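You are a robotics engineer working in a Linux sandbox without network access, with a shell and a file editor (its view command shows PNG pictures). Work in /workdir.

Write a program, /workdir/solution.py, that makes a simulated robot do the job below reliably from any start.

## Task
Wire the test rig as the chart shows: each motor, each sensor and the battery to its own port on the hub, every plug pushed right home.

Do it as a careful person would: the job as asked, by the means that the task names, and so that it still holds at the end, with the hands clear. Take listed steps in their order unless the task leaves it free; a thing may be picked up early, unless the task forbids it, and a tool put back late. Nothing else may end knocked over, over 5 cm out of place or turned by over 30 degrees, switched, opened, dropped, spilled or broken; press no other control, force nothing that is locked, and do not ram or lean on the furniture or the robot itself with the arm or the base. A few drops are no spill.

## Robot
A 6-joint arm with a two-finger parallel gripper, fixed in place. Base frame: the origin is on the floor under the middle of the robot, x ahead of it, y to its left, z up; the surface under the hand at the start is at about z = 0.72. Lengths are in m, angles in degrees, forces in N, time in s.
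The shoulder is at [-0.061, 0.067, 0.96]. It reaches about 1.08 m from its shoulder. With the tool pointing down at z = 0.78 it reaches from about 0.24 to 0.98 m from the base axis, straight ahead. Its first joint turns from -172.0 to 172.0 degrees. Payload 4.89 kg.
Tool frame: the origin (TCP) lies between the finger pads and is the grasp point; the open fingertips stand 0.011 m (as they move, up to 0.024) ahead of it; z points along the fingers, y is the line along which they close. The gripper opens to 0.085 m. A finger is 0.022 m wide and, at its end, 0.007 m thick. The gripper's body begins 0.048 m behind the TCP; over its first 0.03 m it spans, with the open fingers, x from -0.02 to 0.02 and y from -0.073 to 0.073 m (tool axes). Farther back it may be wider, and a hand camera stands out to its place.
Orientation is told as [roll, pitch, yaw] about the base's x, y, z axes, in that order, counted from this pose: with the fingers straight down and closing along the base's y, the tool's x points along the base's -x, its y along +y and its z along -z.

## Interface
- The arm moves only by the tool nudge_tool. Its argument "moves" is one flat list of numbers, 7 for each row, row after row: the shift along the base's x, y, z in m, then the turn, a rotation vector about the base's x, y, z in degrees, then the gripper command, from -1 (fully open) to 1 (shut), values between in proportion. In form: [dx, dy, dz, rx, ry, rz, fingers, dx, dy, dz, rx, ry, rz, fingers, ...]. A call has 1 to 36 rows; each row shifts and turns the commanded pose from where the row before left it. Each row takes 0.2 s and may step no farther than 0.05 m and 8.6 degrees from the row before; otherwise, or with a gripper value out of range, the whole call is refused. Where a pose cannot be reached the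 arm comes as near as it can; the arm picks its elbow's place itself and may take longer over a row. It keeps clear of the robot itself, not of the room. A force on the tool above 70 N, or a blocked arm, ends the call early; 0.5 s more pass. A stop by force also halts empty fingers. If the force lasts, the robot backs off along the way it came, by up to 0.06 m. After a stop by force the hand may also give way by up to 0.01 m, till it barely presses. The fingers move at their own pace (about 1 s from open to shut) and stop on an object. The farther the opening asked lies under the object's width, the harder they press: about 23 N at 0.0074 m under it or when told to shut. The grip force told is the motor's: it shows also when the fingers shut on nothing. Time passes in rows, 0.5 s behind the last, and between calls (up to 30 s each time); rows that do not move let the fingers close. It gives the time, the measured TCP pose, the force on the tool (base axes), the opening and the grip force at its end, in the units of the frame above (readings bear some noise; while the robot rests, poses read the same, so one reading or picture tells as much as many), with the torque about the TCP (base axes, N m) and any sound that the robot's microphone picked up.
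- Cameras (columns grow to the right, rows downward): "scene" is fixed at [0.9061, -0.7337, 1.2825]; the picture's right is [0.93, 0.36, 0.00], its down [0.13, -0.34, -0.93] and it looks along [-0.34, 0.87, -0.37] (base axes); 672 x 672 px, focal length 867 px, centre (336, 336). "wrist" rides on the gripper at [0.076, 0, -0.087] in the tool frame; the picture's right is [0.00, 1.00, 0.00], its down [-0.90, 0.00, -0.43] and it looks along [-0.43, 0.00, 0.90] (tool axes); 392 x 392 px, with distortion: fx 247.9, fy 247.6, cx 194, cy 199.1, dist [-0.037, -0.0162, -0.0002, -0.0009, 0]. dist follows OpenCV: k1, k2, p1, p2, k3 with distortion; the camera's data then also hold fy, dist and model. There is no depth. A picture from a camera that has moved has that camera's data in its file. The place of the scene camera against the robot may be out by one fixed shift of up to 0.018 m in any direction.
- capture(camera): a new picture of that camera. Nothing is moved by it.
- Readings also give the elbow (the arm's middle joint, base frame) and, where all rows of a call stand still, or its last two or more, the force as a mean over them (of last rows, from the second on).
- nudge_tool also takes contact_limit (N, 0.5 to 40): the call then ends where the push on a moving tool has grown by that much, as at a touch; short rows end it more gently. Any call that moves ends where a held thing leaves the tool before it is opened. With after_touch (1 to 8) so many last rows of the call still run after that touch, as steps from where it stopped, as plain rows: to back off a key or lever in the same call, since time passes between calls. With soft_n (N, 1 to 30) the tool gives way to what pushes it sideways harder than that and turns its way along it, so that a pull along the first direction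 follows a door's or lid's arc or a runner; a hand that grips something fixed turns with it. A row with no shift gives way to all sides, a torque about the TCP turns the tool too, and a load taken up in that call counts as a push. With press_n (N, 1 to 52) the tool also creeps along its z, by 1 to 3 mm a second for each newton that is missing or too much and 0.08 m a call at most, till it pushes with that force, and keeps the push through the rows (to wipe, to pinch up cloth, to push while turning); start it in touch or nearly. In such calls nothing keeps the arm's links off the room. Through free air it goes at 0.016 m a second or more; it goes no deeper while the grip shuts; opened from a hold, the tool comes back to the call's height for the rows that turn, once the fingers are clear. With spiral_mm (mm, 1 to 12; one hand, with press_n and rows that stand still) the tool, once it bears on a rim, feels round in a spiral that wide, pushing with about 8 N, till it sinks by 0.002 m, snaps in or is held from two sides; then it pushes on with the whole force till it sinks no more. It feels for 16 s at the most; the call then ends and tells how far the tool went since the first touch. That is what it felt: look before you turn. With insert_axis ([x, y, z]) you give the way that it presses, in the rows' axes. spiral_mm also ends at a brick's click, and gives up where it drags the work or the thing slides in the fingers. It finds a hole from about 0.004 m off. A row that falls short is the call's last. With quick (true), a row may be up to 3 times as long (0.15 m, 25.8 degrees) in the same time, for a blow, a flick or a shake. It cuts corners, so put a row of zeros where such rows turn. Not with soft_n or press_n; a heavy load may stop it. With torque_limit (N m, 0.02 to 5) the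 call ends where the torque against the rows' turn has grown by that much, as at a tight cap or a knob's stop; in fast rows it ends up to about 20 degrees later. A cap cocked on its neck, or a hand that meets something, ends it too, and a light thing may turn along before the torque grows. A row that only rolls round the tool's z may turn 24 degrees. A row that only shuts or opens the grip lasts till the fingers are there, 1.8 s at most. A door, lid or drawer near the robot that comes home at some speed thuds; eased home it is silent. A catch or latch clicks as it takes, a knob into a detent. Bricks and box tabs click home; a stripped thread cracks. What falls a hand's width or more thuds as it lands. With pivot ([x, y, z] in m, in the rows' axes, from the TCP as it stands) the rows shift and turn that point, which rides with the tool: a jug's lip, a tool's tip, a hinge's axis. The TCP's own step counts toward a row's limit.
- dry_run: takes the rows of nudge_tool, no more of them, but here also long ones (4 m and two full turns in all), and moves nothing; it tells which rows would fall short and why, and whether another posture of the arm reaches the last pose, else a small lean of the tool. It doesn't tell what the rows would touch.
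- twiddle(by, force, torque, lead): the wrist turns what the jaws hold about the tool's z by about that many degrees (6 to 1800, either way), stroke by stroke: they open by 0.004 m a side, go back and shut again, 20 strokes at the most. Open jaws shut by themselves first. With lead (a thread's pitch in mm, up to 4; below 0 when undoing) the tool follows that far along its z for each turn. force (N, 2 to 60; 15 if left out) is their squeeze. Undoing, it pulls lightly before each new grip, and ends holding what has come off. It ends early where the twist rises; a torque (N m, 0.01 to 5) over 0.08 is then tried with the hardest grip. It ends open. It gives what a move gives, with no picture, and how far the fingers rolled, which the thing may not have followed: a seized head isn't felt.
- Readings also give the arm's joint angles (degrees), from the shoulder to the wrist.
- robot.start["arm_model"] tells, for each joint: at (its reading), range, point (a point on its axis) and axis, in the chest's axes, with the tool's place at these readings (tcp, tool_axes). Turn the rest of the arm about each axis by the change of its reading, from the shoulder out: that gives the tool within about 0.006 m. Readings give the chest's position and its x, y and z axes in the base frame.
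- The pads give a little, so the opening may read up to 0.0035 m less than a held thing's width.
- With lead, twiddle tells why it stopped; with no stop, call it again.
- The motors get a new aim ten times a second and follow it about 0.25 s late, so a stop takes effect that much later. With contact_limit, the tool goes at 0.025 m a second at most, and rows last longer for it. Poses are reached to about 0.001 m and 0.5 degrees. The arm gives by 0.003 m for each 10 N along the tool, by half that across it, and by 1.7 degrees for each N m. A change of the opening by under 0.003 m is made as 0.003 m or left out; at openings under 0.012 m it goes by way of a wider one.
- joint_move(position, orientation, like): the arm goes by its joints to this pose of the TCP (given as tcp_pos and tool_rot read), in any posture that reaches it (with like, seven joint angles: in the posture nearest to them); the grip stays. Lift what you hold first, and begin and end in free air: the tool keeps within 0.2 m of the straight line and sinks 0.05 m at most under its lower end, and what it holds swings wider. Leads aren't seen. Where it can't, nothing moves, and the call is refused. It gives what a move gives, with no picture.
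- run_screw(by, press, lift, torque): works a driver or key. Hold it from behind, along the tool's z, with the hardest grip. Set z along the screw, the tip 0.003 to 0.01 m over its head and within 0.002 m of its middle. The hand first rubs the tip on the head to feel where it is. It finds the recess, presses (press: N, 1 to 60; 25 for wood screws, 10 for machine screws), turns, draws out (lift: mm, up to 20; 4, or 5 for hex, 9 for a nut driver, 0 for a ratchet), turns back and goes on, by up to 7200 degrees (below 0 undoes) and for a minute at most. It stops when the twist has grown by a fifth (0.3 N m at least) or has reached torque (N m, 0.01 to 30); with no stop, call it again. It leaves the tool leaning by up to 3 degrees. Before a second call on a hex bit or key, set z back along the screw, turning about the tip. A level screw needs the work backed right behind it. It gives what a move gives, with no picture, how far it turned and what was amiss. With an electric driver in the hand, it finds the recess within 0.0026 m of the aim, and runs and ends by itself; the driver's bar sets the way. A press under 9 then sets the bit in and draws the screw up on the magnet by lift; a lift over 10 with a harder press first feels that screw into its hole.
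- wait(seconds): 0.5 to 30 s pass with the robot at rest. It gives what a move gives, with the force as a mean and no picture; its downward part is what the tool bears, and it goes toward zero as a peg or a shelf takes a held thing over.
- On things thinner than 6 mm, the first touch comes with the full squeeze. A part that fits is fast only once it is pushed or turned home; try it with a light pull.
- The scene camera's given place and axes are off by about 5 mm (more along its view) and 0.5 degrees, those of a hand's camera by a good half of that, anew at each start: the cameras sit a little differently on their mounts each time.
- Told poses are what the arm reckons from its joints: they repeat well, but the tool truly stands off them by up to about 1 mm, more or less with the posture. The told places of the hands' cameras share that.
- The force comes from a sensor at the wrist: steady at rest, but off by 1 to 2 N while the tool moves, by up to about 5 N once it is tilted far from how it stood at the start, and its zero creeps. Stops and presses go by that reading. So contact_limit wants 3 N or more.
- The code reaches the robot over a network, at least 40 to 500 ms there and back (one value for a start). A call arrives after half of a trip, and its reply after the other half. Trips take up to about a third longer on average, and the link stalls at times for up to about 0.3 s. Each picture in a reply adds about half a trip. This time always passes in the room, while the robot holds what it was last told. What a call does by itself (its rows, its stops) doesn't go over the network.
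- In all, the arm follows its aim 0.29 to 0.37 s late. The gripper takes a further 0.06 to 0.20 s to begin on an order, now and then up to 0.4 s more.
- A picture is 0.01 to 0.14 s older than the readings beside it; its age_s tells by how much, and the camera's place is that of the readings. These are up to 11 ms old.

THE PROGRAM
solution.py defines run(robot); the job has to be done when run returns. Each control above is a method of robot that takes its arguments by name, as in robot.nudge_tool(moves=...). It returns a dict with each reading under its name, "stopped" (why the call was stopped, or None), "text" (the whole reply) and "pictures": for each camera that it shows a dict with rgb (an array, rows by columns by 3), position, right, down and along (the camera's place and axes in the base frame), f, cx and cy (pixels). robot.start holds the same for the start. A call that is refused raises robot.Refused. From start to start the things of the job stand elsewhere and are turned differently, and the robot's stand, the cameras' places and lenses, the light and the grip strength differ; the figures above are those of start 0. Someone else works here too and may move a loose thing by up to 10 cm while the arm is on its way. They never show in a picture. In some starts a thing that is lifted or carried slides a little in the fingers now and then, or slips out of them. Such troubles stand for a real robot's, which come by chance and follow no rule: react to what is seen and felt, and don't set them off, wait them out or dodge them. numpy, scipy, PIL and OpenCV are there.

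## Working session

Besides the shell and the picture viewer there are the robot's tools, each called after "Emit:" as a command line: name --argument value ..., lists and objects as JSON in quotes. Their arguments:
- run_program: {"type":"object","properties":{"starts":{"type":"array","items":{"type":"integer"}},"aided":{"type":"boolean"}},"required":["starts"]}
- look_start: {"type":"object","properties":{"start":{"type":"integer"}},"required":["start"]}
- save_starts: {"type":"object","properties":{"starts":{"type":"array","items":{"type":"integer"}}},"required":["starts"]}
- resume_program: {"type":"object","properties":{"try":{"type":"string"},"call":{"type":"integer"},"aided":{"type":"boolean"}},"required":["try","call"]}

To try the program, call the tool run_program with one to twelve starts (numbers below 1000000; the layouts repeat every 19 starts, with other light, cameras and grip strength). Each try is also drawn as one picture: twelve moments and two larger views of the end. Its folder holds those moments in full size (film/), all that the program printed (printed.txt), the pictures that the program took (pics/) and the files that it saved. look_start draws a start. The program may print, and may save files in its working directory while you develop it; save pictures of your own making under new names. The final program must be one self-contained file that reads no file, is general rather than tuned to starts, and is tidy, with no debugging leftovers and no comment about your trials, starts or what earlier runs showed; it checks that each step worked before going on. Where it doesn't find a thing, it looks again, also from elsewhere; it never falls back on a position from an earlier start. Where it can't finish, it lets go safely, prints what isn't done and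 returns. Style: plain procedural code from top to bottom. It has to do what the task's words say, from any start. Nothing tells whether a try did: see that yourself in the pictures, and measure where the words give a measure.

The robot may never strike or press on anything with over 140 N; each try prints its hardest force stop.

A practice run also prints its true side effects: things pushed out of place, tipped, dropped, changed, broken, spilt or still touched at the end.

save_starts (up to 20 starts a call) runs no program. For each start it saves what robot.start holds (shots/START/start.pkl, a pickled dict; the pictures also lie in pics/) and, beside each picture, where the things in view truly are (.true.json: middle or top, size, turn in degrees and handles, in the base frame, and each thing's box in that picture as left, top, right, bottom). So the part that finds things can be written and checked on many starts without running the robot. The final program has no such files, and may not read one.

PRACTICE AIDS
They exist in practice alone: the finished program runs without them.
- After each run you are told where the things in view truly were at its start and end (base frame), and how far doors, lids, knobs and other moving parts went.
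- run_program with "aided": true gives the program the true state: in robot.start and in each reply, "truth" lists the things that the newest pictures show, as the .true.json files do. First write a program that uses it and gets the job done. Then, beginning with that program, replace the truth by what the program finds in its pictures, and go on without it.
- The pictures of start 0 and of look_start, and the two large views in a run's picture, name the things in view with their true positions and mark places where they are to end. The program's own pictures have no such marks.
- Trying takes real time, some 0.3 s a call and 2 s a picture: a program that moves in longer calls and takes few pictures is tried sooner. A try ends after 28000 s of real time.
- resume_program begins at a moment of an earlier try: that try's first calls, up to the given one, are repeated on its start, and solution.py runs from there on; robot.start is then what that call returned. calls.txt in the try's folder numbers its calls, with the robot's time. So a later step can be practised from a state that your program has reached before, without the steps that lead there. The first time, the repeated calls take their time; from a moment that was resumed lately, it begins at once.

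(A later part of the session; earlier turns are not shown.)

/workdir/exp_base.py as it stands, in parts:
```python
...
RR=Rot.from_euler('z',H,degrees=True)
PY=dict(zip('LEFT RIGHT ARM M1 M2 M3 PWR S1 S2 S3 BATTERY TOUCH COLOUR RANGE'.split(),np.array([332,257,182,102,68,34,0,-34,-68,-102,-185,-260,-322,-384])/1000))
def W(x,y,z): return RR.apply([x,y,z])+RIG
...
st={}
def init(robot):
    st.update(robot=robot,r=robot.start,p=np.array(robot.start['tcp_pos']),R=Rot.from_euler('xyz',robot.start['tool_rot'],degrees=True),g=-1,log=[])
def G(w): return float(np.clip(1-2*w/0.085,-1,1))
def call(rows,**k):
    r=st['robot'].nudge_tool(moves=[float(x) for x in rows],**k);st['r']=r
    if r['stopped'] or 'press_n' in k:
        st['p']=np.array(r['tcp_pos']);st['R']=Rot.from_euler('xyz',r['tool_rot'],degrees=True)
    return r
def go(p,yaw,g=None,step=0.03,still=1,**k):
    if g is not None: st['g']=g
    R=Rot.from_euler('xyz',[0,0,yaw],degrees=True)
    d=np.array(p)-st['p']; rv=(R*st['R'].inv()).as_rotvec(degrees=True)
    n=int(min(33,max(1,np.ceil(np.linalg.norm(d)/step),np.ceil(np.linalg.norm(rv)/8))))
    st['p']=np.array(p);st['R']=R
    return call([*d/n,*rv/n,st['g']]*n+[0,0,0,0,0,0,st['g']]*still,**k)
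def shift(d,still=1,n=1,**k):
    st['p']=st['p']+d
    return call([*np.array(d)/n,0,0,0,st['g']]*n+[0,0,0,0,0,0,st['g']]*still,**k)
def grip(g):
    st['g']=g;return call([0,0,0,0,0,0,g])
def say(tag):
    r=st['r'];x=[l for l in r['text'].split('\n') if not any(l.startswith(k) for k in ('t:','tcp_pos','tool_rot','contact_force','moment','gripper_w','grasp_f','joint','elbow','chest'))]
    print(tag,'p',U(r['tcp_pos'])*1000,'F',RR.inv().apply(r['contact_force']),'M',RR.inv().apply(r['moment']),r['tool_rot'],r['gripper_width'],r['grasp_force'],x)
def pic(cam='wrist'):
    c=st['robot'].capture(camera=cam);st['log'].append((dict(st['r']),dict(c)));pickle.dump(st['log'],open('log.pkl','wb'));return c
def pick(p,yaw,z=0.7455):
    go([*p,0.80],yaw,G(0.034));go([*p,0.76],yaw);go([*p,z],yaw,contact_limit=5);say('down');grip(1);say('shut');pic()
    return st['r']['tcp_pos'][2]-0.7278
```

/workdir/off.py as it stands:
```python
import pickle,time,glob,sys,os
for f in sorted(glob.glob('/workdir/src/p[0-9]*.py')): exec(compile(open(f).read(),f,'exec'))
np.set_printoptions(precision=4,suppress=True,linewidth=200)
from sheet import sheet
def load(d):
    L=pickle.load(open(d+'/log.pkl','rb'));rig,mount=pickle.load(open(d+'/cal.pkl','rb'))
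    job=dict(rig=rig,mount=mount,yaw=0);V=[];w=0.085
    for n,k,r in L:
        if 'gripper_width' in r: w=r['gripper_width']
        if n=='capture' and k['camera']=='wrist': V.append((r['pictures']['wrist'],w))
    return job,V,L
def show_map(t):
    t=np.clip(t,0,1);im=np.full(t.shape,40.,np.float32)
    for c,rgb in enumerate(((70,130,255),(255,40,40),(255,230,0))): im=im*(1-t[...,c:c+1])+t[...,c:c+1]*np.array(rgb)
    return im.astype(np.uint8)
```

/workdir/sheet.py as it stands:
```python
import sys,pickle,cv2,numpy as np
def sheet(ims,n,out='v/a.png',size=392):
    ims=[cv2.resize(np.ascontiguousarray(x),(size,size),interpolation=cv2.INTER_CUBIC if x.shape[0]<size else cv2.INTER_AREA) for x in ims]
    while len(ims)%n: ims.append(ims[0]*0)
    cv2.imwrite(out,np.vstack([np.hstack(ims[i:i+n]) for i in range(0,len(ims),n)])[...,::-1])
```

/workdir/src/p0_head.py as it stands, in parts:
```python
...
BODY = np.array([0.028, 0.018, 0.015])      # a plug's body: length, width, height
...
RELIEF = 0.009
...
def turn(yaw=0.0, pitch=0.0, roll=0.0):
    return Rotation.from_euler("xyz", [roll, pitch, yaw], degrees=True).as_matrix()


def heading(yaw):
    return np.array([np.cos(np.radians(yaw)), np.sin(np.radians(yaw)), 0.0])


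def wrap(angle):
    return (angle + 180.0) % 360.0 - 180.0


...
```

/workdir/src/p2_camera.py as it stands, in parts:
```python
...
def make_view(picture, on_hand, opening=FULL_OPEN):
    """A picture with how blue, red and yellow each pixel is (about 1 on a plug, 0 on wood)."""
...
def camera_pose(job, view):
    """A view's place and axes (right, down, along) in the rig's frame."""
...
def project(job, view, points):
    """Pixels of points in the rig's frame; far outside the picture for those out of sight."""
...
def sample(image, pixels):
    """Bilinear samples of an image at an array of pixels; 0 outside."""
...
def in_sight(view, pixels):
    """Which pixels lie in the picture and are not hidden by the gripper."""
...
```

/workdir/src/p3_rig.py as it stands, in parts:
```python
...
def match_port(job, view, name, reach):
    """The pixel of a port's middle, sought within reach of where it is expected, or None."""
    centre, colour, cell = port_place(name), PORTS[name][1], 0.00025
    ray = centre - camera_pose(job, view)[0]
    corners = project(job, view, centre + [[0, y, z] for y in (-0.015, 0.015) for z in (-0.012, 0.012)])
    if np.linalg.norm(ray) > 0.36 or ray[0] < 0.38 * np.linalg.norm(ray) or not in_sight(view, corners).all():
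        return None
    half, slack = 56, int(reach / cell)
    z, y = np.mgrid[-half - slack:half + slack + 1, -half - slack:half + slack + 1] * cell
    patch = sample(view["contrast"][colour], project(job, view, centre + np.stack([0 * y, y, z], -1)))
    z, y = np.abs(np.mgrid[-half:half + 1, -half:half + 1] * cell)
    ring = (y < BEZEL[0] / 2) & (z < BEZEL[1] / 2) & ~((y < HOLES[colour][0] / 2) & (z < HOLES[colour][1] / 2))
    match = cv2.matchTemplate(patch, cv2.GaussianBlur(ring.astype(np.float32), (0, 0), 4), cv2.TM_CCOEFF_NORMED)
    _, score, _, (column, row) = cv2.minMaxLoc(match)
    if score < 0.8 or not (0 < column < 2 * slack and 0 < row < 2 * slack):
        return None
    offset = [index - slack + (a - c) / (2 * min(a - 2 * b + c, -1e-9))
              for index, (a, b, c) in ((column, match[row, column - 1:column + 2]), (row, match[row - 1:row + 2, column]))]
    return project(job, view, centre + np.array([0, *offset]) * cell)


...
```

View /workdir/v/a.png

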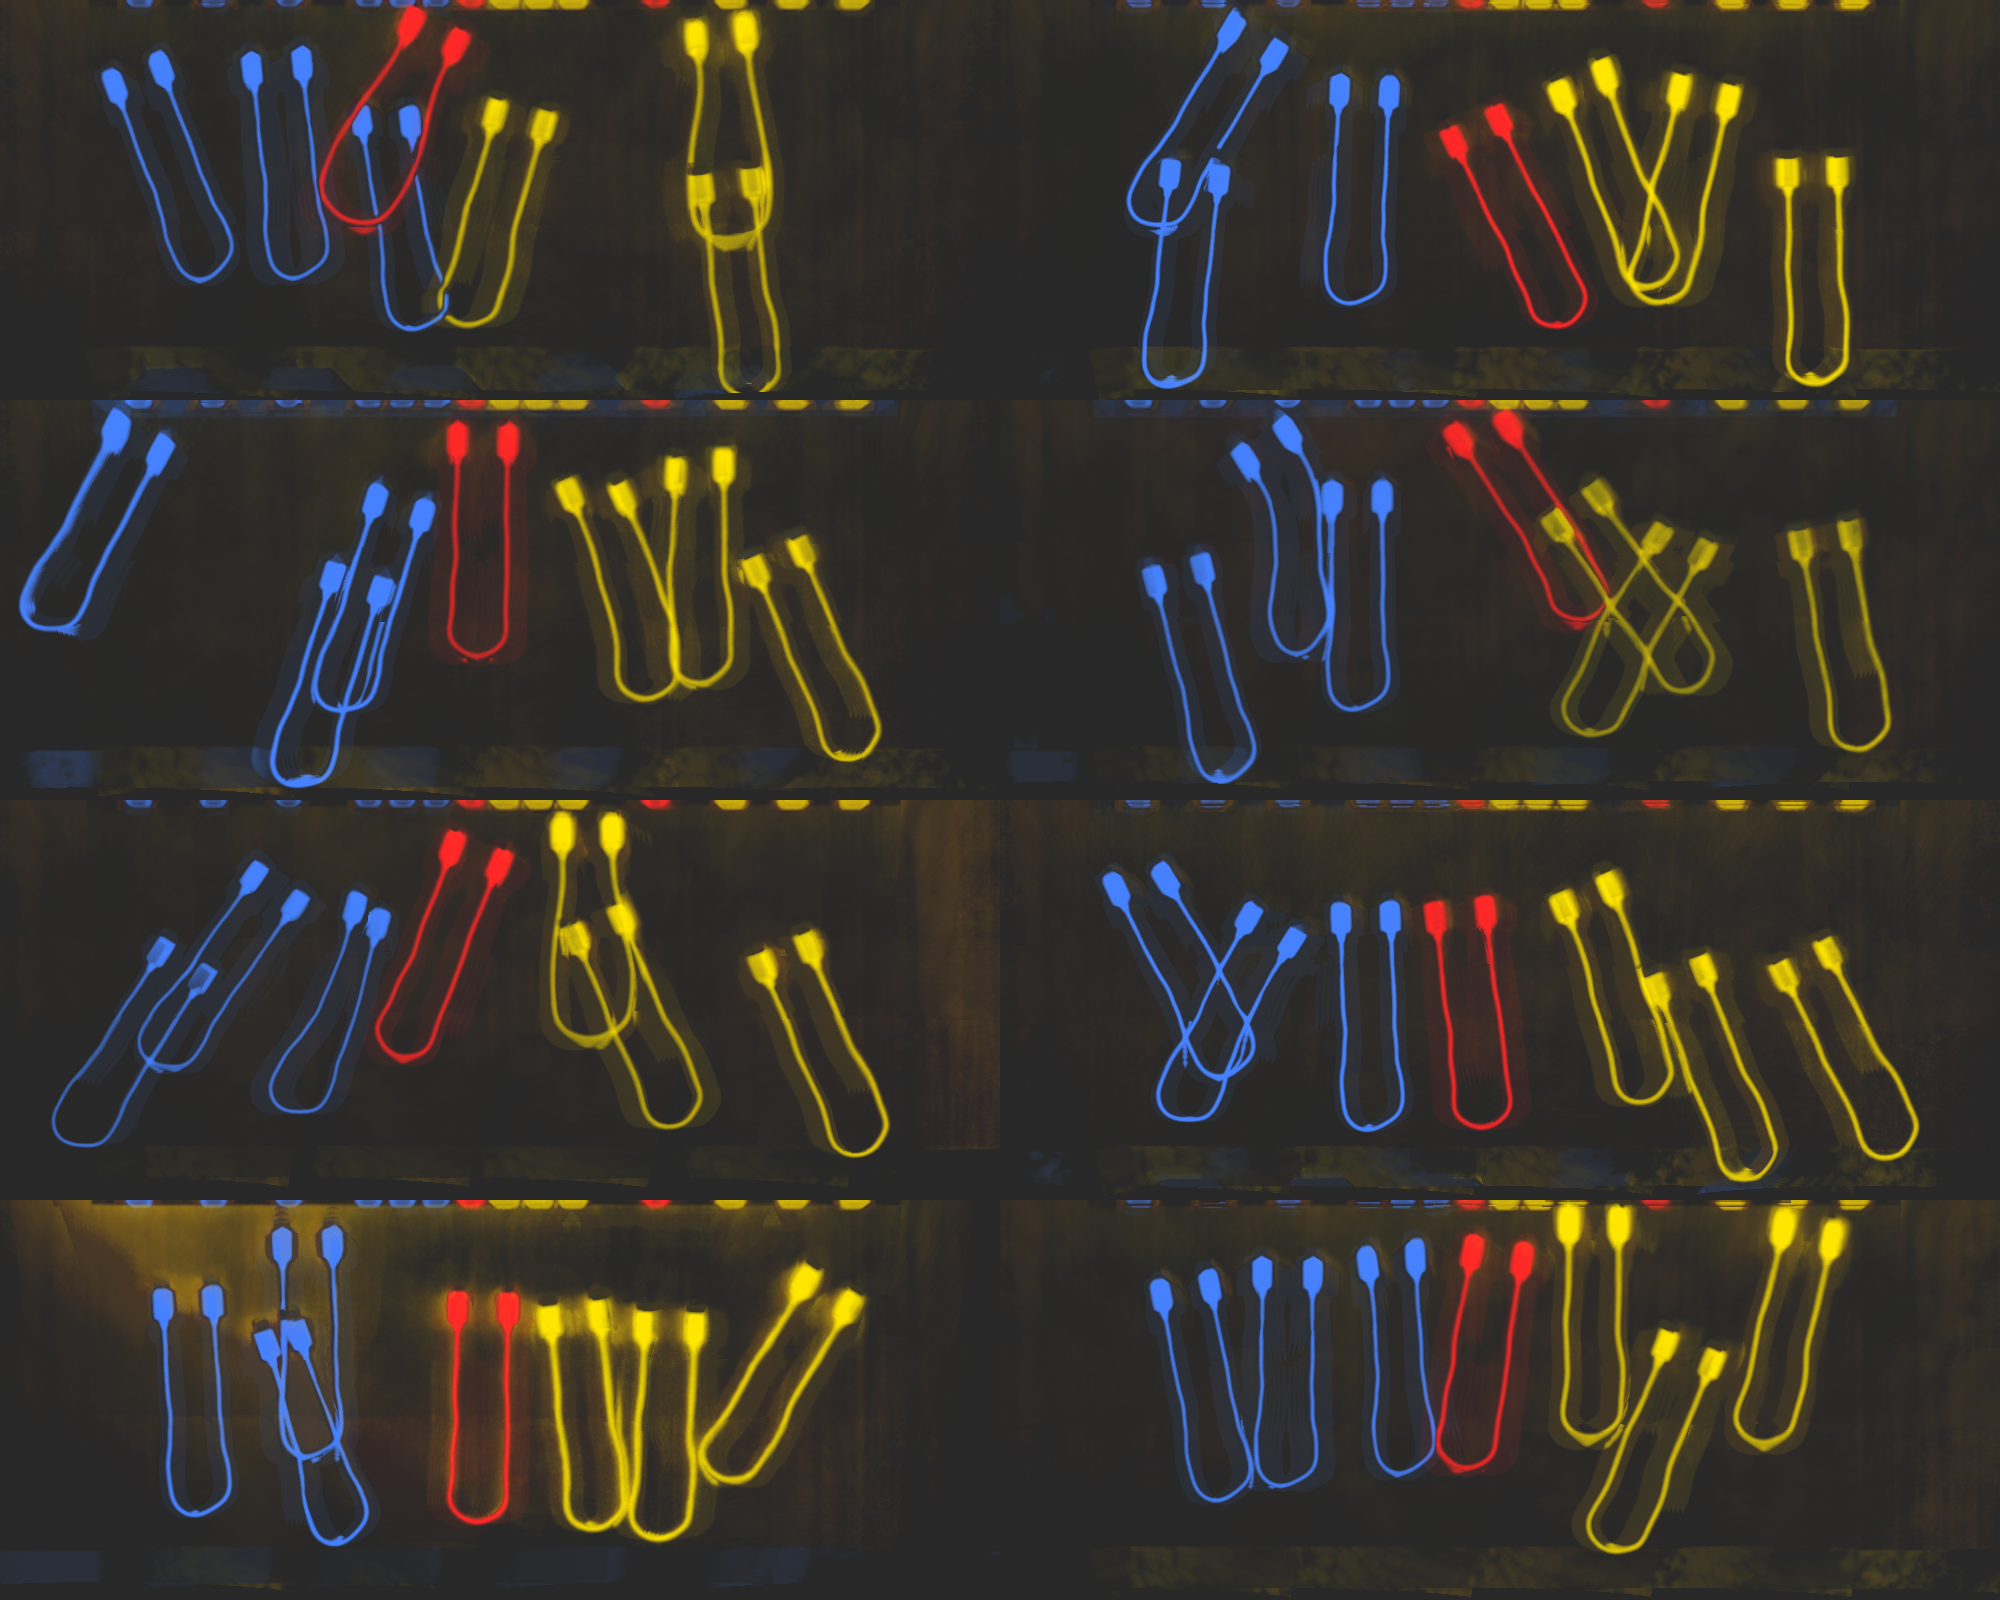

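View /workdir/v/b.png

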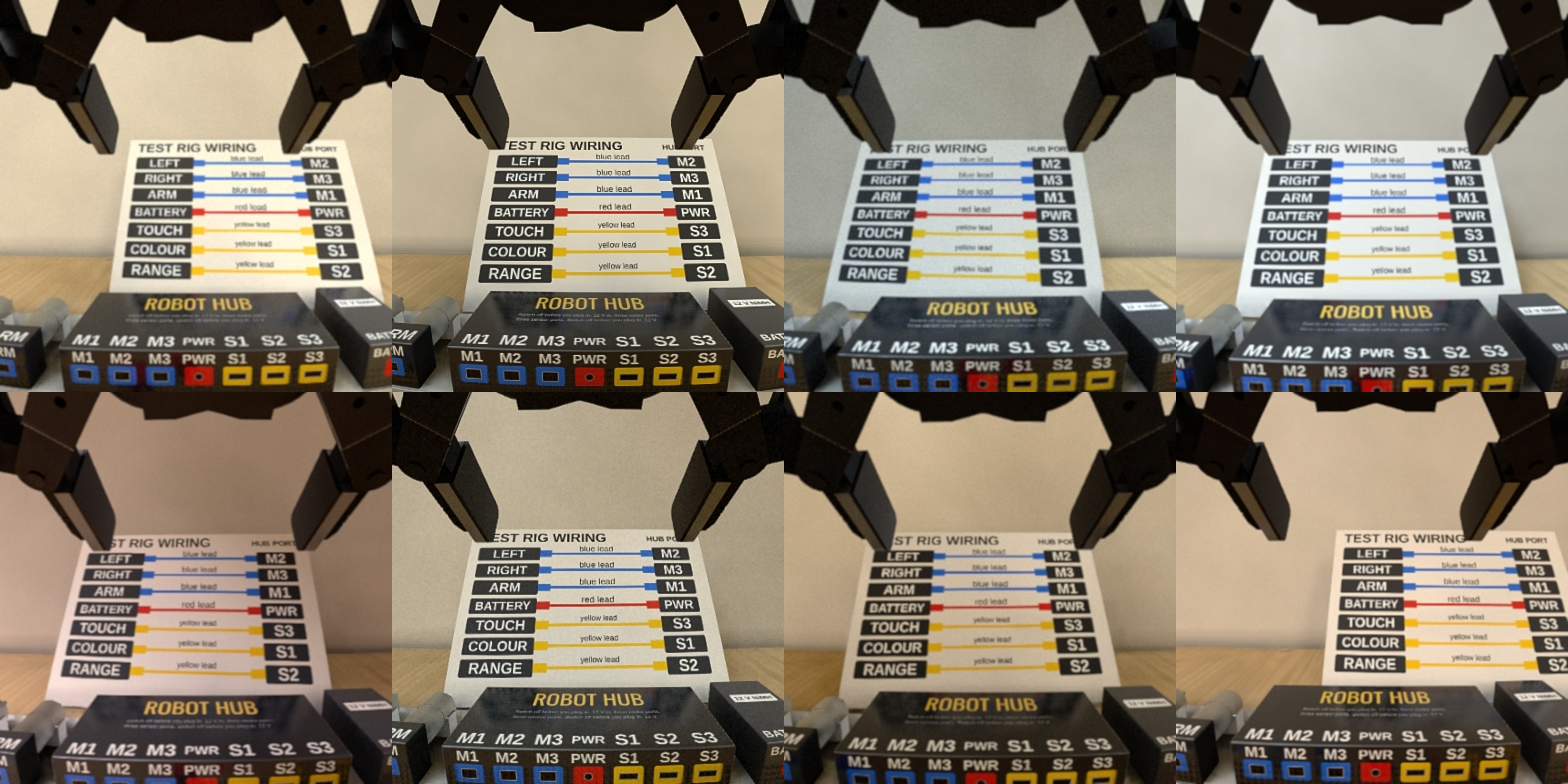

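```bash
cd /workdir; cat > src/p4_map.py <<'E'

# ---------------------------------------------------------------- the map of the leads

MAP_CORNER = np.array([0.03, 0.60])     # x and y of the first cell; rows run to -x, columns to -y
MAP_SHAPE = (500, 1240)
CELL = 0.001
LEVELS = (0.002, 0.0075, 0.014, 0.020, 0.026, 0.032)


def to_cell(points):
    """Map pixels (column, row) of points in the rig's frame."""
    return ((MAP_CORNER - np.asarray(points)[..., :2]) / CELL)[..., ::-1]


def steepness(job, view, points):
    ray = points - camera_pose(job, view)[0]
    return (-ray[..., 2] / np.linalg.norm(ray, axis=-1)).astype(np.float32)


def agree(total, weights, weakest):
    """How surely a colour is at a place, from the views' weighted sum and the view that shows it least."""
    return np.minimum(total / np.maximum(weights, 1e-6)[..., None], 1.5 * weakest + 0.08)


def colour_at(job, views, points):
    """How surely each colour is at these points, by all views that see them."""
    total, weights, weakest = 0.0, 0.0, 2.0
    for view in views:
        pixels = project(job, view, points)
        weight = in_sight(view, pixels) * np.maximum(steepness(job, view, points), 0) ** 6
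        weight = weight * (weight > 0.04)
        values = sample(view["tint"], pixels)
        total, weights = total + values * weight[..., None], weights + weight
        weakest = np.minimum(weakest, values + 2.0 * (weight == 0)[..., None])
    return agree(total, weights, weakest)


def build_map(job, views):
    """Level slices through the room over the table that tell how surely each colour is there."""
    rows, columns = np.mgrid[:MAP_SHAPE[0]:4, :MAP_SHAPE[1]:4] + 1.5
    flat = np.dstack([MAP_CORNER[0] - rows * CELL, MAP_CORNER[1] - columns * CELL, 0 * rows])
    slices = []
    for level in LEVELS:
        total, weakest = np.zeros((*MAP_SHAPE, 3), np.float32), np.full((*MAP_SHAPE, 3), 2.0, np.float32)
        weights, witnesses = np.zeros((2, *MAP_SHAPE), np.float32)
        for view in views:
            pixels = project(job, view, flat + [0, 0, level]).astype(np.float32)
            steep = steepness(job, view, flat + [0, 0, level])
            left, top, wide, high = cv2.boundingRect((in_sight(view, pixels) & (steep > 0.62)).astype(np.uint8))
            if wide < 2 or high < 2:
                continue
            pixels, steep = (cv2.resize(coarse[top:top + high, left:left + wide], None, fx=4, fy=4) for coarse in (pixels, steep))
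            part = np.s_[4 * top + 2:4 * (top + high) - 2, 4 * left + 2:4 * (left + wide) - 2]
            pixels, steep = np.ascontiguousarray(pixels[2:-2, 2:-2]), steep[2:-2, 2:-2]
            seen = in_sight(view, pixels) & (steep > 0.62)
            values = cv2.remap(view["tint"], pixels, None, cv2.INTER_LINEAR)
            weight = seen * steep ** 6
            total[part] += values * weight[..., None]
            weights[part] += weight
            witnesses[part] += seen
            weakest[part] = np.minimum(weakest[part], values + np.float32(2) * ~seen[..., None])
        slices.append(agree(total, weights, weakest) * (witnesses >= (1 if level < 0.015 else 2))[..., None])
    slices = np.array(slices, np.float32)
    slices[:, :int(MAP_CORNER[0] / CELL) + 9, int((MAP_CORNER[1] - 0.36) / CELL):int((MAP_CORNER[1] + 0.41) / CELL)] = 0
    strongest = cv2.dilate(slices[:3].max(0), np.ones((41, 41), np.uint8))
    return np.clip(slices / np.clip(cv2.blur(strongest, (21, 21)), 0.6, 1.0), 0, 1)


def from_above(slices):
    return (slices * (1 - 4 * np.float32(LEVELS))[:, None, None, None]).max(0)


# ---------------------------------------------------------------- finding plugs

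def on_plug(pose, points):
    """Points given in a plug's frame (x toward the nose), in the rig's; pose: x, y, z, yaw, pitch, roll."""
    return pose[:3] + np.asarray(points) @ turn(*pose[3:]).T


def outline_edges(job, view, colour, pose, reach):
    """Where a plug's outline is seen near that of the posed model, and the share of it that was found."""
    rounding = 0.0015
    corners = np.array(list(itertools.product((-1, 1), repeat=3))) * (BODY / 2 - rounding)
    pixels = project(job, view, on_plug(pose, corners))
    place, axes = camera_pose(job, view)
    scale = view["f"] / max((pose[:3] - place) @ axes[:, 2], 0.02)
    if pixels.min() < -50 or pixels.max() > 500:
        return None
    hull = cv2.convexHull(pixels.astype(np.float32), returnPoints=False).ravel()
    points, normals = [], []
    for a, b in zip(hull, np.roll(hull, -1)):
        side = pixels[b] - pixels[a]
        length = np.linalg.norm(side)
        normal = np.array([side[1], -side[0]]) / max(length, 1e-6)
        normal *= np.sign(normal @ (pixels[a] - pixels.mean(0)))
        for share in (np.arange(int(length / 1.5)) + 0.5) / max(int(length / 1.5), 1):
            points.append(corners[a] + share * (corners[b] - corners[a]))
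            normals.append(normal)
    if not points:
        return None
    points, normals = np.array(points), np.array(normals)
    rim = project(job, view, on_plug(pose, points)) + normals * rounding * scale
    tail = project(job, view, on_plug(pose, [[-BODY[0] / 2 - back, 0, 0] for back in np.linspace(0, 0.016, 9)]))
    usable = np.linalg.norm(rim[:, None] - tail, axis=2).min(1) > 0.0048 * scale
    usable &= in_sight(view, rim + 2 * normals) | view.get("holding", False)
    steps = np.arange(-reach * scale - 2.5, reach * scale + 2.5, 0.25)
    lines = rim[:, None] + steps[:, None] * normals[:, None]
    strength = sample(view["contrast"][colour], lines)
    tint = sample(view["tint"], lines)
    fall = (strength[:, :-4] - strength[:, 4:])[:, 6:-6]
    inner, outer = tint[:, :-16], tint[:, 16:]
    clean = (inner[..., colour] - outer[..., colour] > 0.28) & (np.delete(outer, colour, 2).max(2) < 0.45)
    if view.get("holding"):
        clean |= (strength[:, 16:] < 0.5 * strength[:, :-16]) & (inner[..., colour] > 0.45)
    middle = (steps[:-4] + steps[4:])[6:-6] / 2
    best = (fall * clean * np.exp(-0.5 * (middle / (reach * scale)) ** 2)).argmax(1)
    rows = np.arange(len(rim))
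    found = usable & clean[rows, best] & (fall[rows, best] > 4)
    weight = np.maximum(fall - 0.5 * fall[rows, best, None], 0) * (np.abs(middle - middle[best, None]) < 1.6)
    offset = (weight @ middle) / np.maximum(weight.sum(1), 1e-6)
    seen = rim + normals * (offset - rounding * scale)[:, None]
    return points[found], normals[found], seen[found], int(usable.sum())


def fit_plug(job, views, colour, pose, spread, reaches=(0.004, 0.0025, 0.0015)):
    """Fits a plug's pose to its outline in the views; gives the pose and the share of the outline that fits."""
    guess, spread, share = np.array(pose, float), np.array(spread, float), 0.0
    pose = guess
    for reach in reaches:
        edges = [(view, found) for view in views if (found := outline_edges(job, view, colour, pose, reach))]
        if sum(len(found[0]) for _, found in edges) < 10:
            return pose, 0.0

        def misfit(change):
            return np.concatenate([((project(job, view, on_plug(guess + change * spread, points)) - seen) * normals).sum(1)
                                   for view, (points, normals, seen, _) in edges])

        def softened(change):
            errors = misfit(change)
            return np.append(np.sign(errors) * 0.6 * np.sqrt(np.log1p((errors / 0.6) ** 2)), 0.6 * change)

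        change = least_squares(softened, (pose - guess) / spread, method="lm", max_nfev=80).x
        pose = guess + change * spread
        share = float((np.abs(misfit(change)) < 0.9).sum() / sum(found[3] for _, found in edges))
    return pose, share


def nearest_views(job, views, place, count):
    seeing = [view for view in views if in_sight(view, project(job, view, place[:3] + np.zeros((1, 3))))[0]]
    return sorted(seeing, key=lambda view: -steepness(job, view, place[:3]))[:count]


def spot_plugs(job, views, slices, colour, count):
    """Up to count loose plugs of a colour, the surest first."""
    top, low, above = slices[2, ..., colour], slices[1, ..., colour], from_above(slices)
    others = np.delete(above, colour, 2).max(2)
    solid = np.maximum(top, 0.7 * others * (cv2.blur(top, (15, 15)) > 0.25)).astype(np.float32)
    rows, columns = np.nonzero((cv2.blur(top, (15, 15)) > 0.45)[::2, ::2])
    if not len(rows):
        return []
    places = MAP_CORNER - 2 * CELL * np.column_stack([rows, columns])
    parts = [(solid, 1.5, list(itertools.product((-12, -6, 0, 6, 12), (-7, 0, 7)))),
             (top, -1.0, [(x, y) for x in (-12, -6, 0, 6, 12) for y in (-12, 12)] + [(17, y) for y in (-7, 0, 7)] + [(-18, -8), (-18, 8)]),
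             (np.maximum(low, 0.6 * others), 0.4, [(-17, 0), (-20, 0), (-23, 0)]),
             (np.maximum(cv2.dilate(above[..., colour], np.ones((3, 3))), 0.6 * others), 0.3, [(-27, 0), (-31, 0), (-35, 0)])]
    yaws = np.arange(-180, 180, 7.5)
    scores = np.zeros((len(yaws), len(places)))
    for (i, yaw), (image, weight, offsets) in itertools.product(enumerate(yaws), parts):
        points = places[:, None] + 0.001 * np.array(offsets) @ turn(yaw)[:2, :2].T
        scores[i] += weight * sample(image, to_cell(points)).mean(1)
    plugs = []
    while len(plugs) < count + 2 and scores.max() > 0.95:
        i, j = np.unravel_index(scores.argmax(), scores.shape)
        pose = np.array([*places[j], BODY[2] / 2, yaws[i], 0, 0])
        close = nearest_views(job, views, pose, 4)
        pose, share = fit_plug(job, close, colour, pose, (0.004, 0.004, 0.0008, 10, 2, 2), (0.004, 0.002))
        plugs.append(dict(colour=colour, pose=pose, port=None, sureness=scores[i, j] + 1.5 * share))
        local = np.abs((places - pose[:2]) @ turn(pose[3])[:2, :2])
        scores[:, ((local[:, 0] < 0.021) & (local[:, 1] < 0.014)) | (np.linalg.norm(places - places[j], axis=1) < 0.008)] = 0
    return sorted((plug for plug in plugs if plug["sureness"] > 1.5), key=lambda plug: -plug["sureness"])[:count]


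# ---------------------------------------------------------------- tracing cables

CABLE = 0.45
STRIDE = 0.005


def cable_end(plug):
    return on_plug(plug["pose"], [-BODY[0] / 2 - RELIEF, 0, 0])[:2]


def cable_costs(slices, colour):
    """What a stride over each cell costs: nothing on a cable's middle, a little where another colour may hide it."""
    above = from_above(slices)
    own = cv2.GaussianBlur(above[..., colour], (0, 0), 1.2)
    own = own / np.clip(cv2.dilate(own, np.ones((7, 7), np.uint8)), 0.5, 1.0)
    hidden = cv2.dilate(np.delete(above, colour, 2).max(2), np.ones((3, 3), np.uint8))
    return np.minimum(3.0 * np.clip(0.9 - own, 0, 0.6) / 0.6, 3.0 - 2.0 * np.clip(2 * hidden - 0.4, 0, 1)).astype(np.float32)


def trace_cable(costs, start, ends):
    """Follows the cable from one plug; for each of the other plugs, the best way there as (cost, points)."""
    bends = np.radians(np.arange(-28, 29, 4.0))
    places = cable_end(start) + np.outer([-0.001, 0, 0.001], heading(start["pose"][3] + 90)[:2])
    angles, totals = np.full(3, np.radians(start["pose"][3] + 180)), np.zeros(3)
    history, best = [(places, None)], [(np.inf, None)] * len(ends)
    for count in range(1, int((CABLE + 0.06) / STRIDE)):
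        parent = np.repeat(np.arange(len(places)), len(bends))
        angles = (angles[:, None] + bends).ravel()
        stride = STRIDE * np.column_stack([np.cos(angles), np.sin(angles)])
        places = places[parent] + stride
        cost = 3.0 - (sample(3.0 - costs, to_cell(places)) + sample(3.0 - costs, to_cell(places - stride / 2))) / 2
        totals = (totals[:, None] + (bends / np.radians(16)) ** 2).ravel() + cost
        order = np.argsort(totals)
        order = order[totals[order] < totals[order[0]] + 45]
        cells = np.round(np.column_stack([places[order] / 0.002, np.degrees(angles[order]) / 8])).astype(np.int64)
        keep = order[np.sort(np.unique(cells @ [1 << 24, 1 << 12, 1], return_index=True)[1])[:2500]]
        places, angles, totals = places[keep], angles[keep], totals[keep]
        history.append((places, parent[keep]))
        for i, end in enumerate(ends if count * STRIDE > CABLE - 0.07 else ()):
            ahead, aside = ((cable_end(end) - places) @ turn(end["pose"][3])[:2, :2]).T
            kink = wrap(np.degrees(angles) - end["pose"][3])
            wrong = np.abs(count * STRIDE + ahead - CABLE) / 0.008
            total = totals + (aside / 0.002) ** 2 + (kink / 18) ** 2 + np.minimum(wrong, 2) * wrong + 1e3 * (np.abs(ahead) > 0.004)
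            if total.min() < min(best[i][0], 500):
                best[i] = (float(total.min()), (count, int(total.argmin())))
    ways = []
    for cost, last in best:
        points = []
        for count in range(last[0], -1, -1) if last else ():
            points.append(history[count][0][last[1]])
            last = (count, history[count][1][last[1]] if count else 0)
        ways.append((cost, np.array(points[::-1])))
    return ways


def pairings(items):
    if len(items) < 2:
        yield []
    for other in items[1:]:
        for rest in pairings([item for item in items[1:] if item != other]):
            yield [(items[0], other)] + rest

E
cat > a7.py <<'E'
exec(open('off.py').read())
o=[]
for s in (0,1,2,4,9,12,13,15):
    job,V,L=load(f'runs/006_start{s}');t0=time.time()
    views=[make_view(p,True,w) for p,w in V[-10:]]
    sl=build_map(job,views);im=show_map(from_above(sl)*0.6);t1=time.time();txt=''
    for c in range(3):
        P=spot_plugs(job,views,sl,c,(6,2,6)[c]+1);txt+=str([round(float(p['sureness']),1) for p in P]);P=P[:(6,2,6)[c]]
        for p in P: cv2.polylines(im,[(to_cell(on_plug(p['pose'],[[-.014,-.009,0],[.014,-.009,0],[.02,0,0],[.014,.009,0],[-.014,.009,0]]))*16).astype(np.int32)],True,(255,255,255),1,cv2.LINE_AA,4)
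        co=cable_costs(sl,c);W={}
        for i in range(len(P)-1):
            for j,w in zip(range(i+1,len(P)),trace_cable(co,P[i],P[i+1:])): W[i,j]=w
        ms=sorted((sum(min(W[k][0],99) for k in m),m) for m in pairings(list(range(len(P)))))
        txt+=str([round(m[0]) for m in ms[:2]])
        for k,col in zip(ms[0][1],((255,255,255),(0,255,0),(255,0,255))):
            if len(W[k][1]): cv2.polylines(im,[(to_cell(W[k][1])*16).astype(np.int32)],False,col,1,cv2.LINE_AA,4);txt+=f' {round(W[k][0])}/{(len(W[k][1])-1)*5}'
    print(s,txt,round(t1-t0,1),round(time.time()-t1,1))
    o.append(im[25:425,130:1130])
cv2.imwrite('v/a.png',np.vstack([np.hstack(o[i:i+2]) for i in (0,2,4,6)])[...,::-1])
E
python3 a7.py
```

```text
0 [3.5, 3.5, 3.5, 3.5, 3.4, 2.9][83, 184] 21/410 20/410 42/410[3.3, 3.3, 1.8][18] 18/410[3.1, 3.1, 3.0, 3.0, 2.7, 2.4, 1.8][146, 221] 23/410 24/410 4.2 18.6
1 [3.6, 3.6, 3.6, 3.6, 3.6, 3.3, 1.8][67, 218] 27/415 20/415 20/410[3.4, 3.3][19] 19/415[3.3, 3.3, 3.3, 3.2, 3.2, 3.1][58, 61] 20/415 20/415 19/410 3.5 17.8
2 [3.6, 3.6, 3.6, 3.5, 3.5, 3.4, 1.9][55, 72] 19/415 17/410 19/415[3.3, 3.2][18] 18/415[3.2, 3.1, 3.1, 3.0, 3.0, 2.9][59, 59] 19/410 20/410 20/410 3.3 17.8
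4 [3.5, 3.5, 3.5, 3.4, 3.4, 3.3, 1.6][60, 138] 20/410 21/415 20/410[3.2, 3.2, 1.8][23] 23/415[2.8, 2.8, 2.7, 2.6, 2.5, 2.4][57, 64] 19/415 16/455 22/460 2.5 15.6
9 [3.5, 3.3, 3.3, 3.3, 3.1, 2.7][68, 220] 22/410 23/410 23/405[3.4, 3.4, 1.8][19] 19/415[3.2, 3.2, 3.1, 3.0, 3.0, 2.8, 1.8][59, 142] 19/415 19/410 20/410 2.2 15.6
12 [3.6, 3.6, 3.6, 3.6, 3.6, 3.5][61, 62] 20/410 26/460 15/460[3.3, 3.3][18] 18/415[3.2, 3.2, 3.1, 3.0, 3.0, 2.4][58, 217] 20/410 19/410 19/410 2.2 14.5
13 [3.6, 3.6, 3.6, 3.5, 3.4, 3.4, 1.7][68, 76] 27/410 19/410 21/410[3.4, 3.4, 1.7][18] 18/410[3.2, 3.1, 3.1, 3.0, 3.0, 2.8, 1.9][53, 55] 18/415 15/425 20/400 2.5 15.2
15 [3.6, 3.6, 3.6, 3.6, 3.5, 3.5][61, 62] 20/410 21/410 20/410[3.4, 3.4][18] 18/415[3.3, 3.3, 3.2, 3.2, 3.2, 3.1, 1.9][57, 216] 19/410 18/415 19/410 2.6 14.8
```

View /workdir/v/a.png

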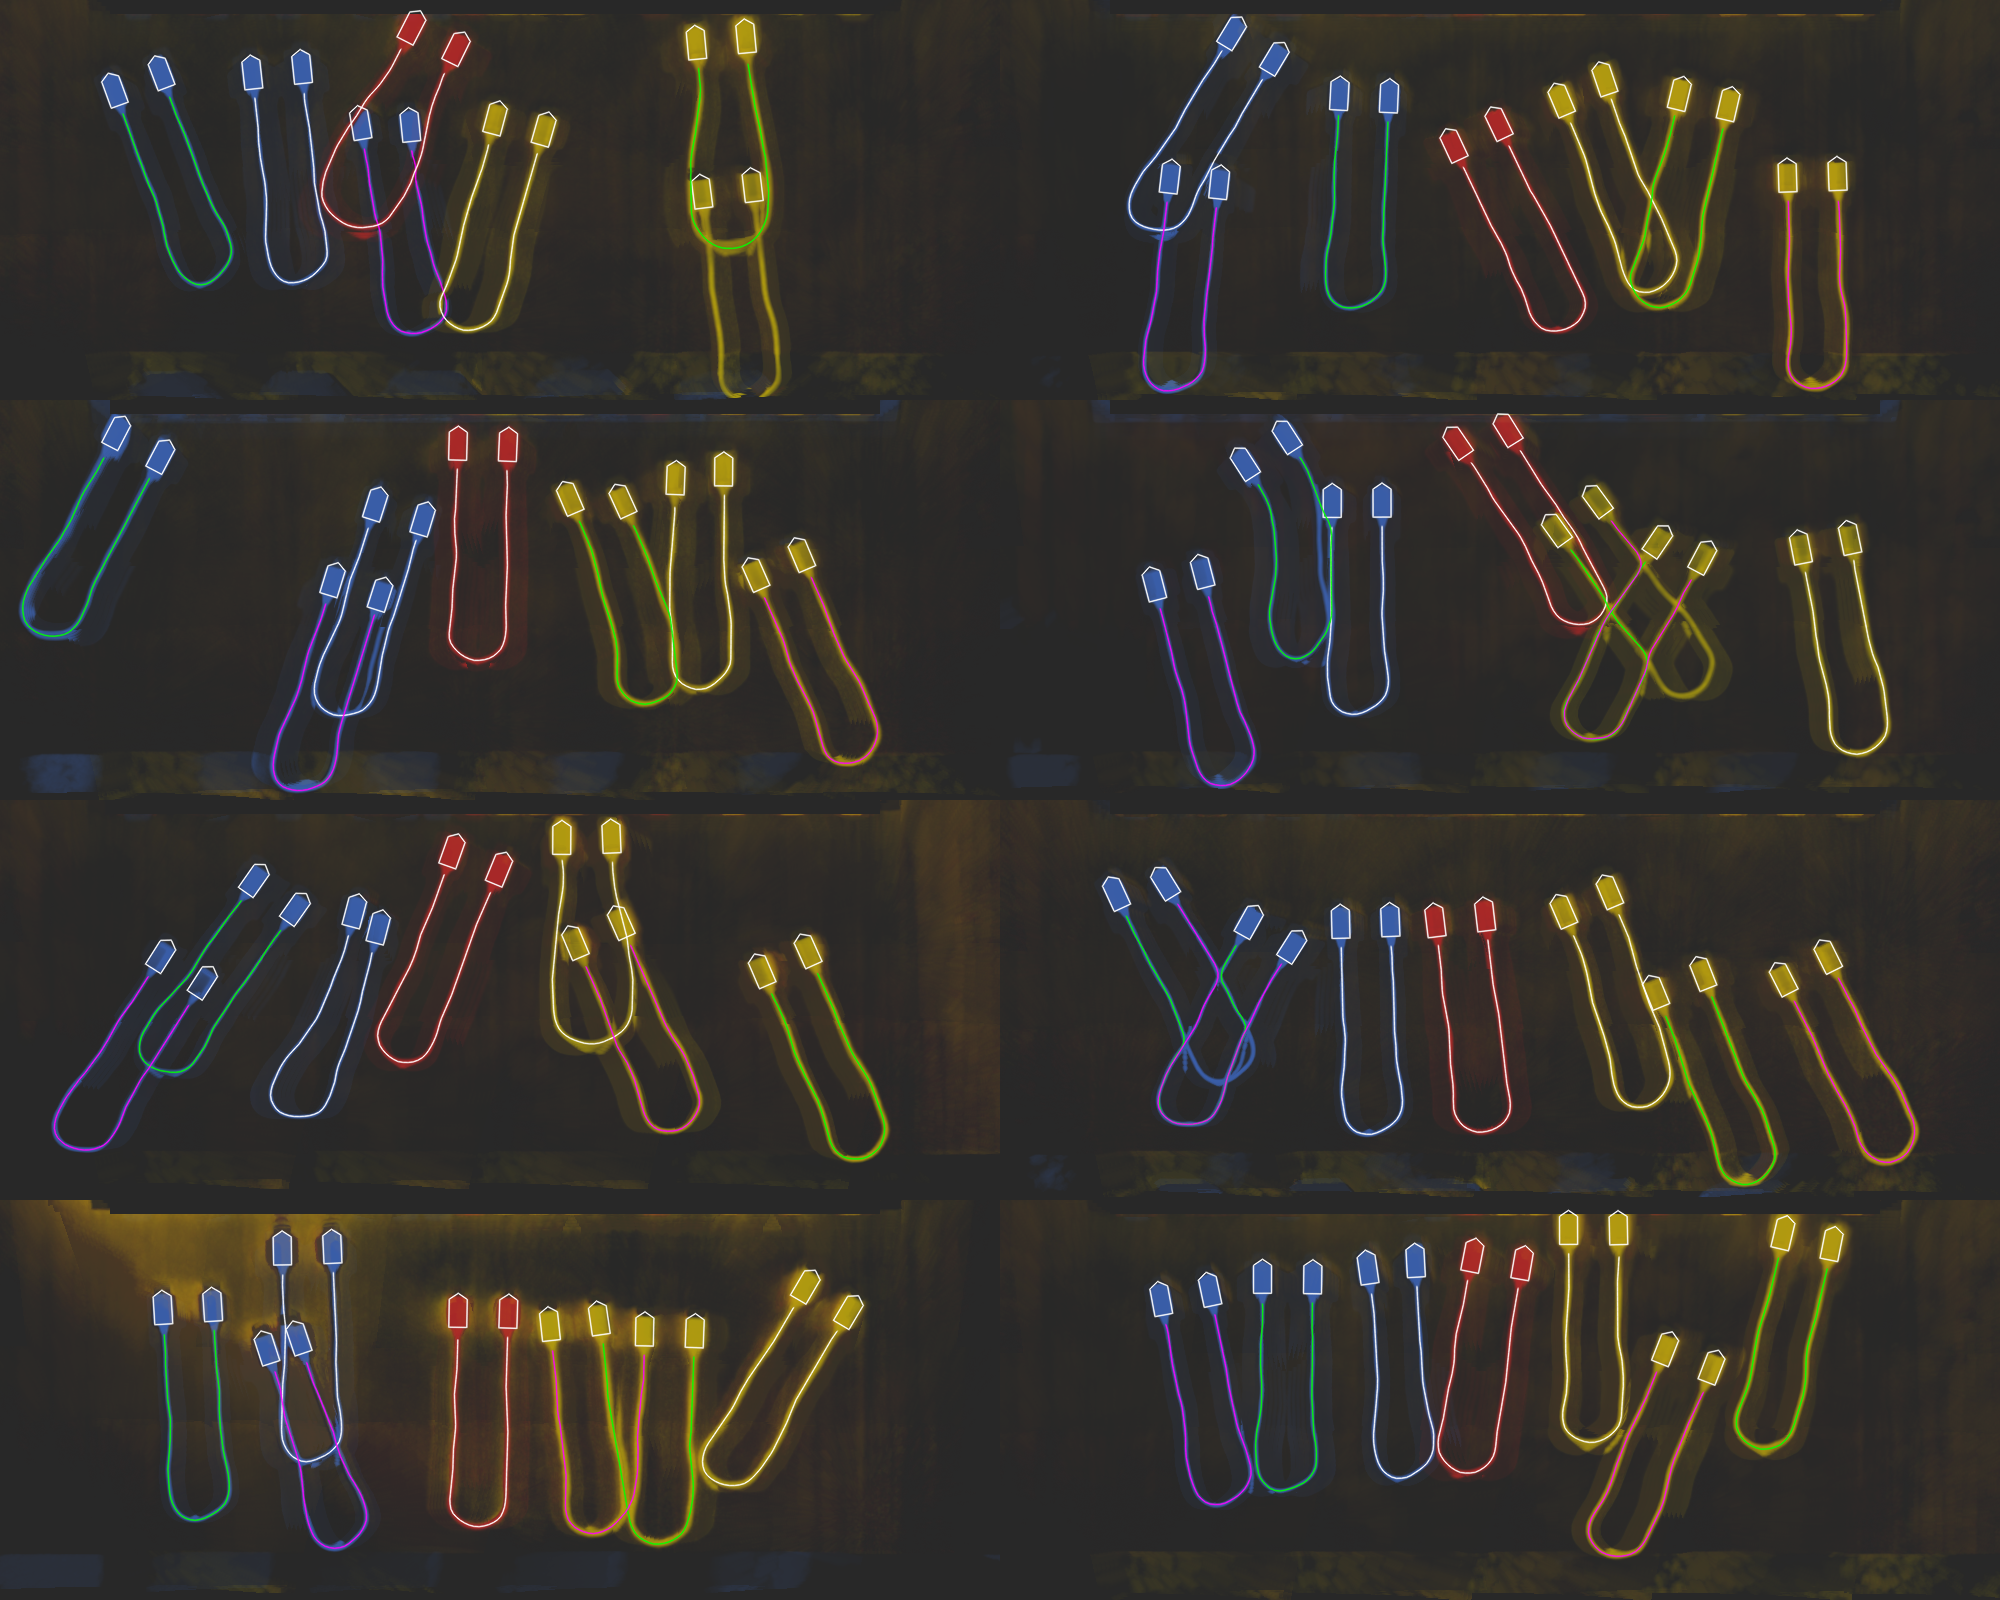

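```bash
cd /workdir; sed -i 's/^CABLE = 0.45/CABLE = 0.412/' src/p4_map.py; cat exp_base.py > solution.py; cat >> solution.py <<'E'
def plug_near(p,name):
    go([p[0],p[1],0.86],H);t=[x for x in pic()['truth'] if x['name']==name];x=min(t,key=lambda x:np.linalg.norm(np.array(x['centre'][:2])-p))
    y=x['yaw']+90;print('truth',x['centre'],y,x['tilt'],x['foot_top_z']);return np.array(x['centre'][:2])-(0.002 if 'blue' in name else 0)*np.array([np.cos(np.radians(y)),np.sin(np.radians(y))]),y
def run(robot):
    init(robot)
    go([0.2,0.58,0.85],45,G(0.026));go([0.2,0.58,0.752],45);shift([0,0,-0.015],n=8,still=0,contact_limit=4);say('table');shift([0,0,0.06],n=2)
    dz=pick([0.3283,0.5827],65.6)
    shift([0,0,0.055],n=3)
    y=PY['M2'];z=0.7524+dz
    go(W(-0.032,y,z+0.03),H);go(W(-0.032,y+0.002,z+0.0025),H);say('pre');pic()
    t=st['r']['t'];call([0,0,0,0,0,0,1]*3,press_n=24,spiral_mm=4,insert_axis=[float(v) for v in RR.apply([1,0,0])]);say('spiral');print(st['r']['t']-t);pic()
    shift(RR.apply([-0.001,0,0]));say('relax');grip(G(0.024));say('open');pic();shift([0,0,0.06],n=3)
    p,yw=plug_near(np.array([0.4,0.55]),'blue plug')
    p,yw=plug_near(np.array([0.394,0.52]),'blue plug')
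    dz=pick(p,yw,0.7495);shift([0,0,0.055],n=3)
    y=PY['M1'];z=0.7524+dz
    go(W(-0.032,y,z+0.03),H);go(W(-0.032,y,z),H);say('pre');pic()
    shift(RR.apply([0.012,0,0]),n=6,still=0,contact_limit=6);say('touch')
    for k in range(10):
        shift(RR.apply([0.002,0,0]),still=1);say('  more')
        if 'snap' in st['r']['text'] or abs(RR.inv().apply(st['r']['contact_force'])[0])>28:break
    pic()
    for k in range(8):
        shift(RR.apply([-0.002,0,0]),still=1);say('  pull')
    shift(RR.apply([0.018,0,0]),n=9,still=0,contact_limit=30);say('again');shift(RR.apply([-0.001,0,0]));say('relax')
    grip(G(0.026));say('open');pic();shift([0,0,0.06],n=3)
    p,yw=plug_near(np.array([0.555,0.391]),'red plug')
    dz=pick(p,yw);shift([0,0,0.055],n=3)
    y=PY['PWR'];z=0.7524+dz
    go(W(-0.03,y,z+0.03),H);go(W(-0.03,y,z),H);say('pre');pic()
    shift(RR.apply([0.012,0,0]),n=6,still=0,contact_limit=6);say('touch')
    for k in range(10):
        shift(RR.apply([0.002,0,0]),still=1);say('  more')
        if 'snap' in st['r']['text'] or abs(RR.inv().apply(st['r']['contact_force'])[0])>28:break
    shift(RR.apply([-0.002,0,0]));grip(G(0.026));shift([0,0,0.06],n=3)
    p,yw=plug_near(np.array([0.559,0.272]),'yellow plug');d=np.array([np.cos(np.radians(yw)),np.sin(np.radians(yw))])
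    q=p-0.036*d
    go([*q,0.78],yw,G(0.016));go([*q,0.7455],yw);grip(1);say('pinch');pic()
    shift([0,0,0.002]);shift([*(-0.04*d),0],n=4);say('pulled');pic();shift([0,0,0.04],n=3);say('lifted');pic();pic('scene');shift([0,0,-0.04],n=3);grip(G(0.02));shift([0,0,0.08],n=3);pic();pic('scene')
E
```

```text
(no output)
```

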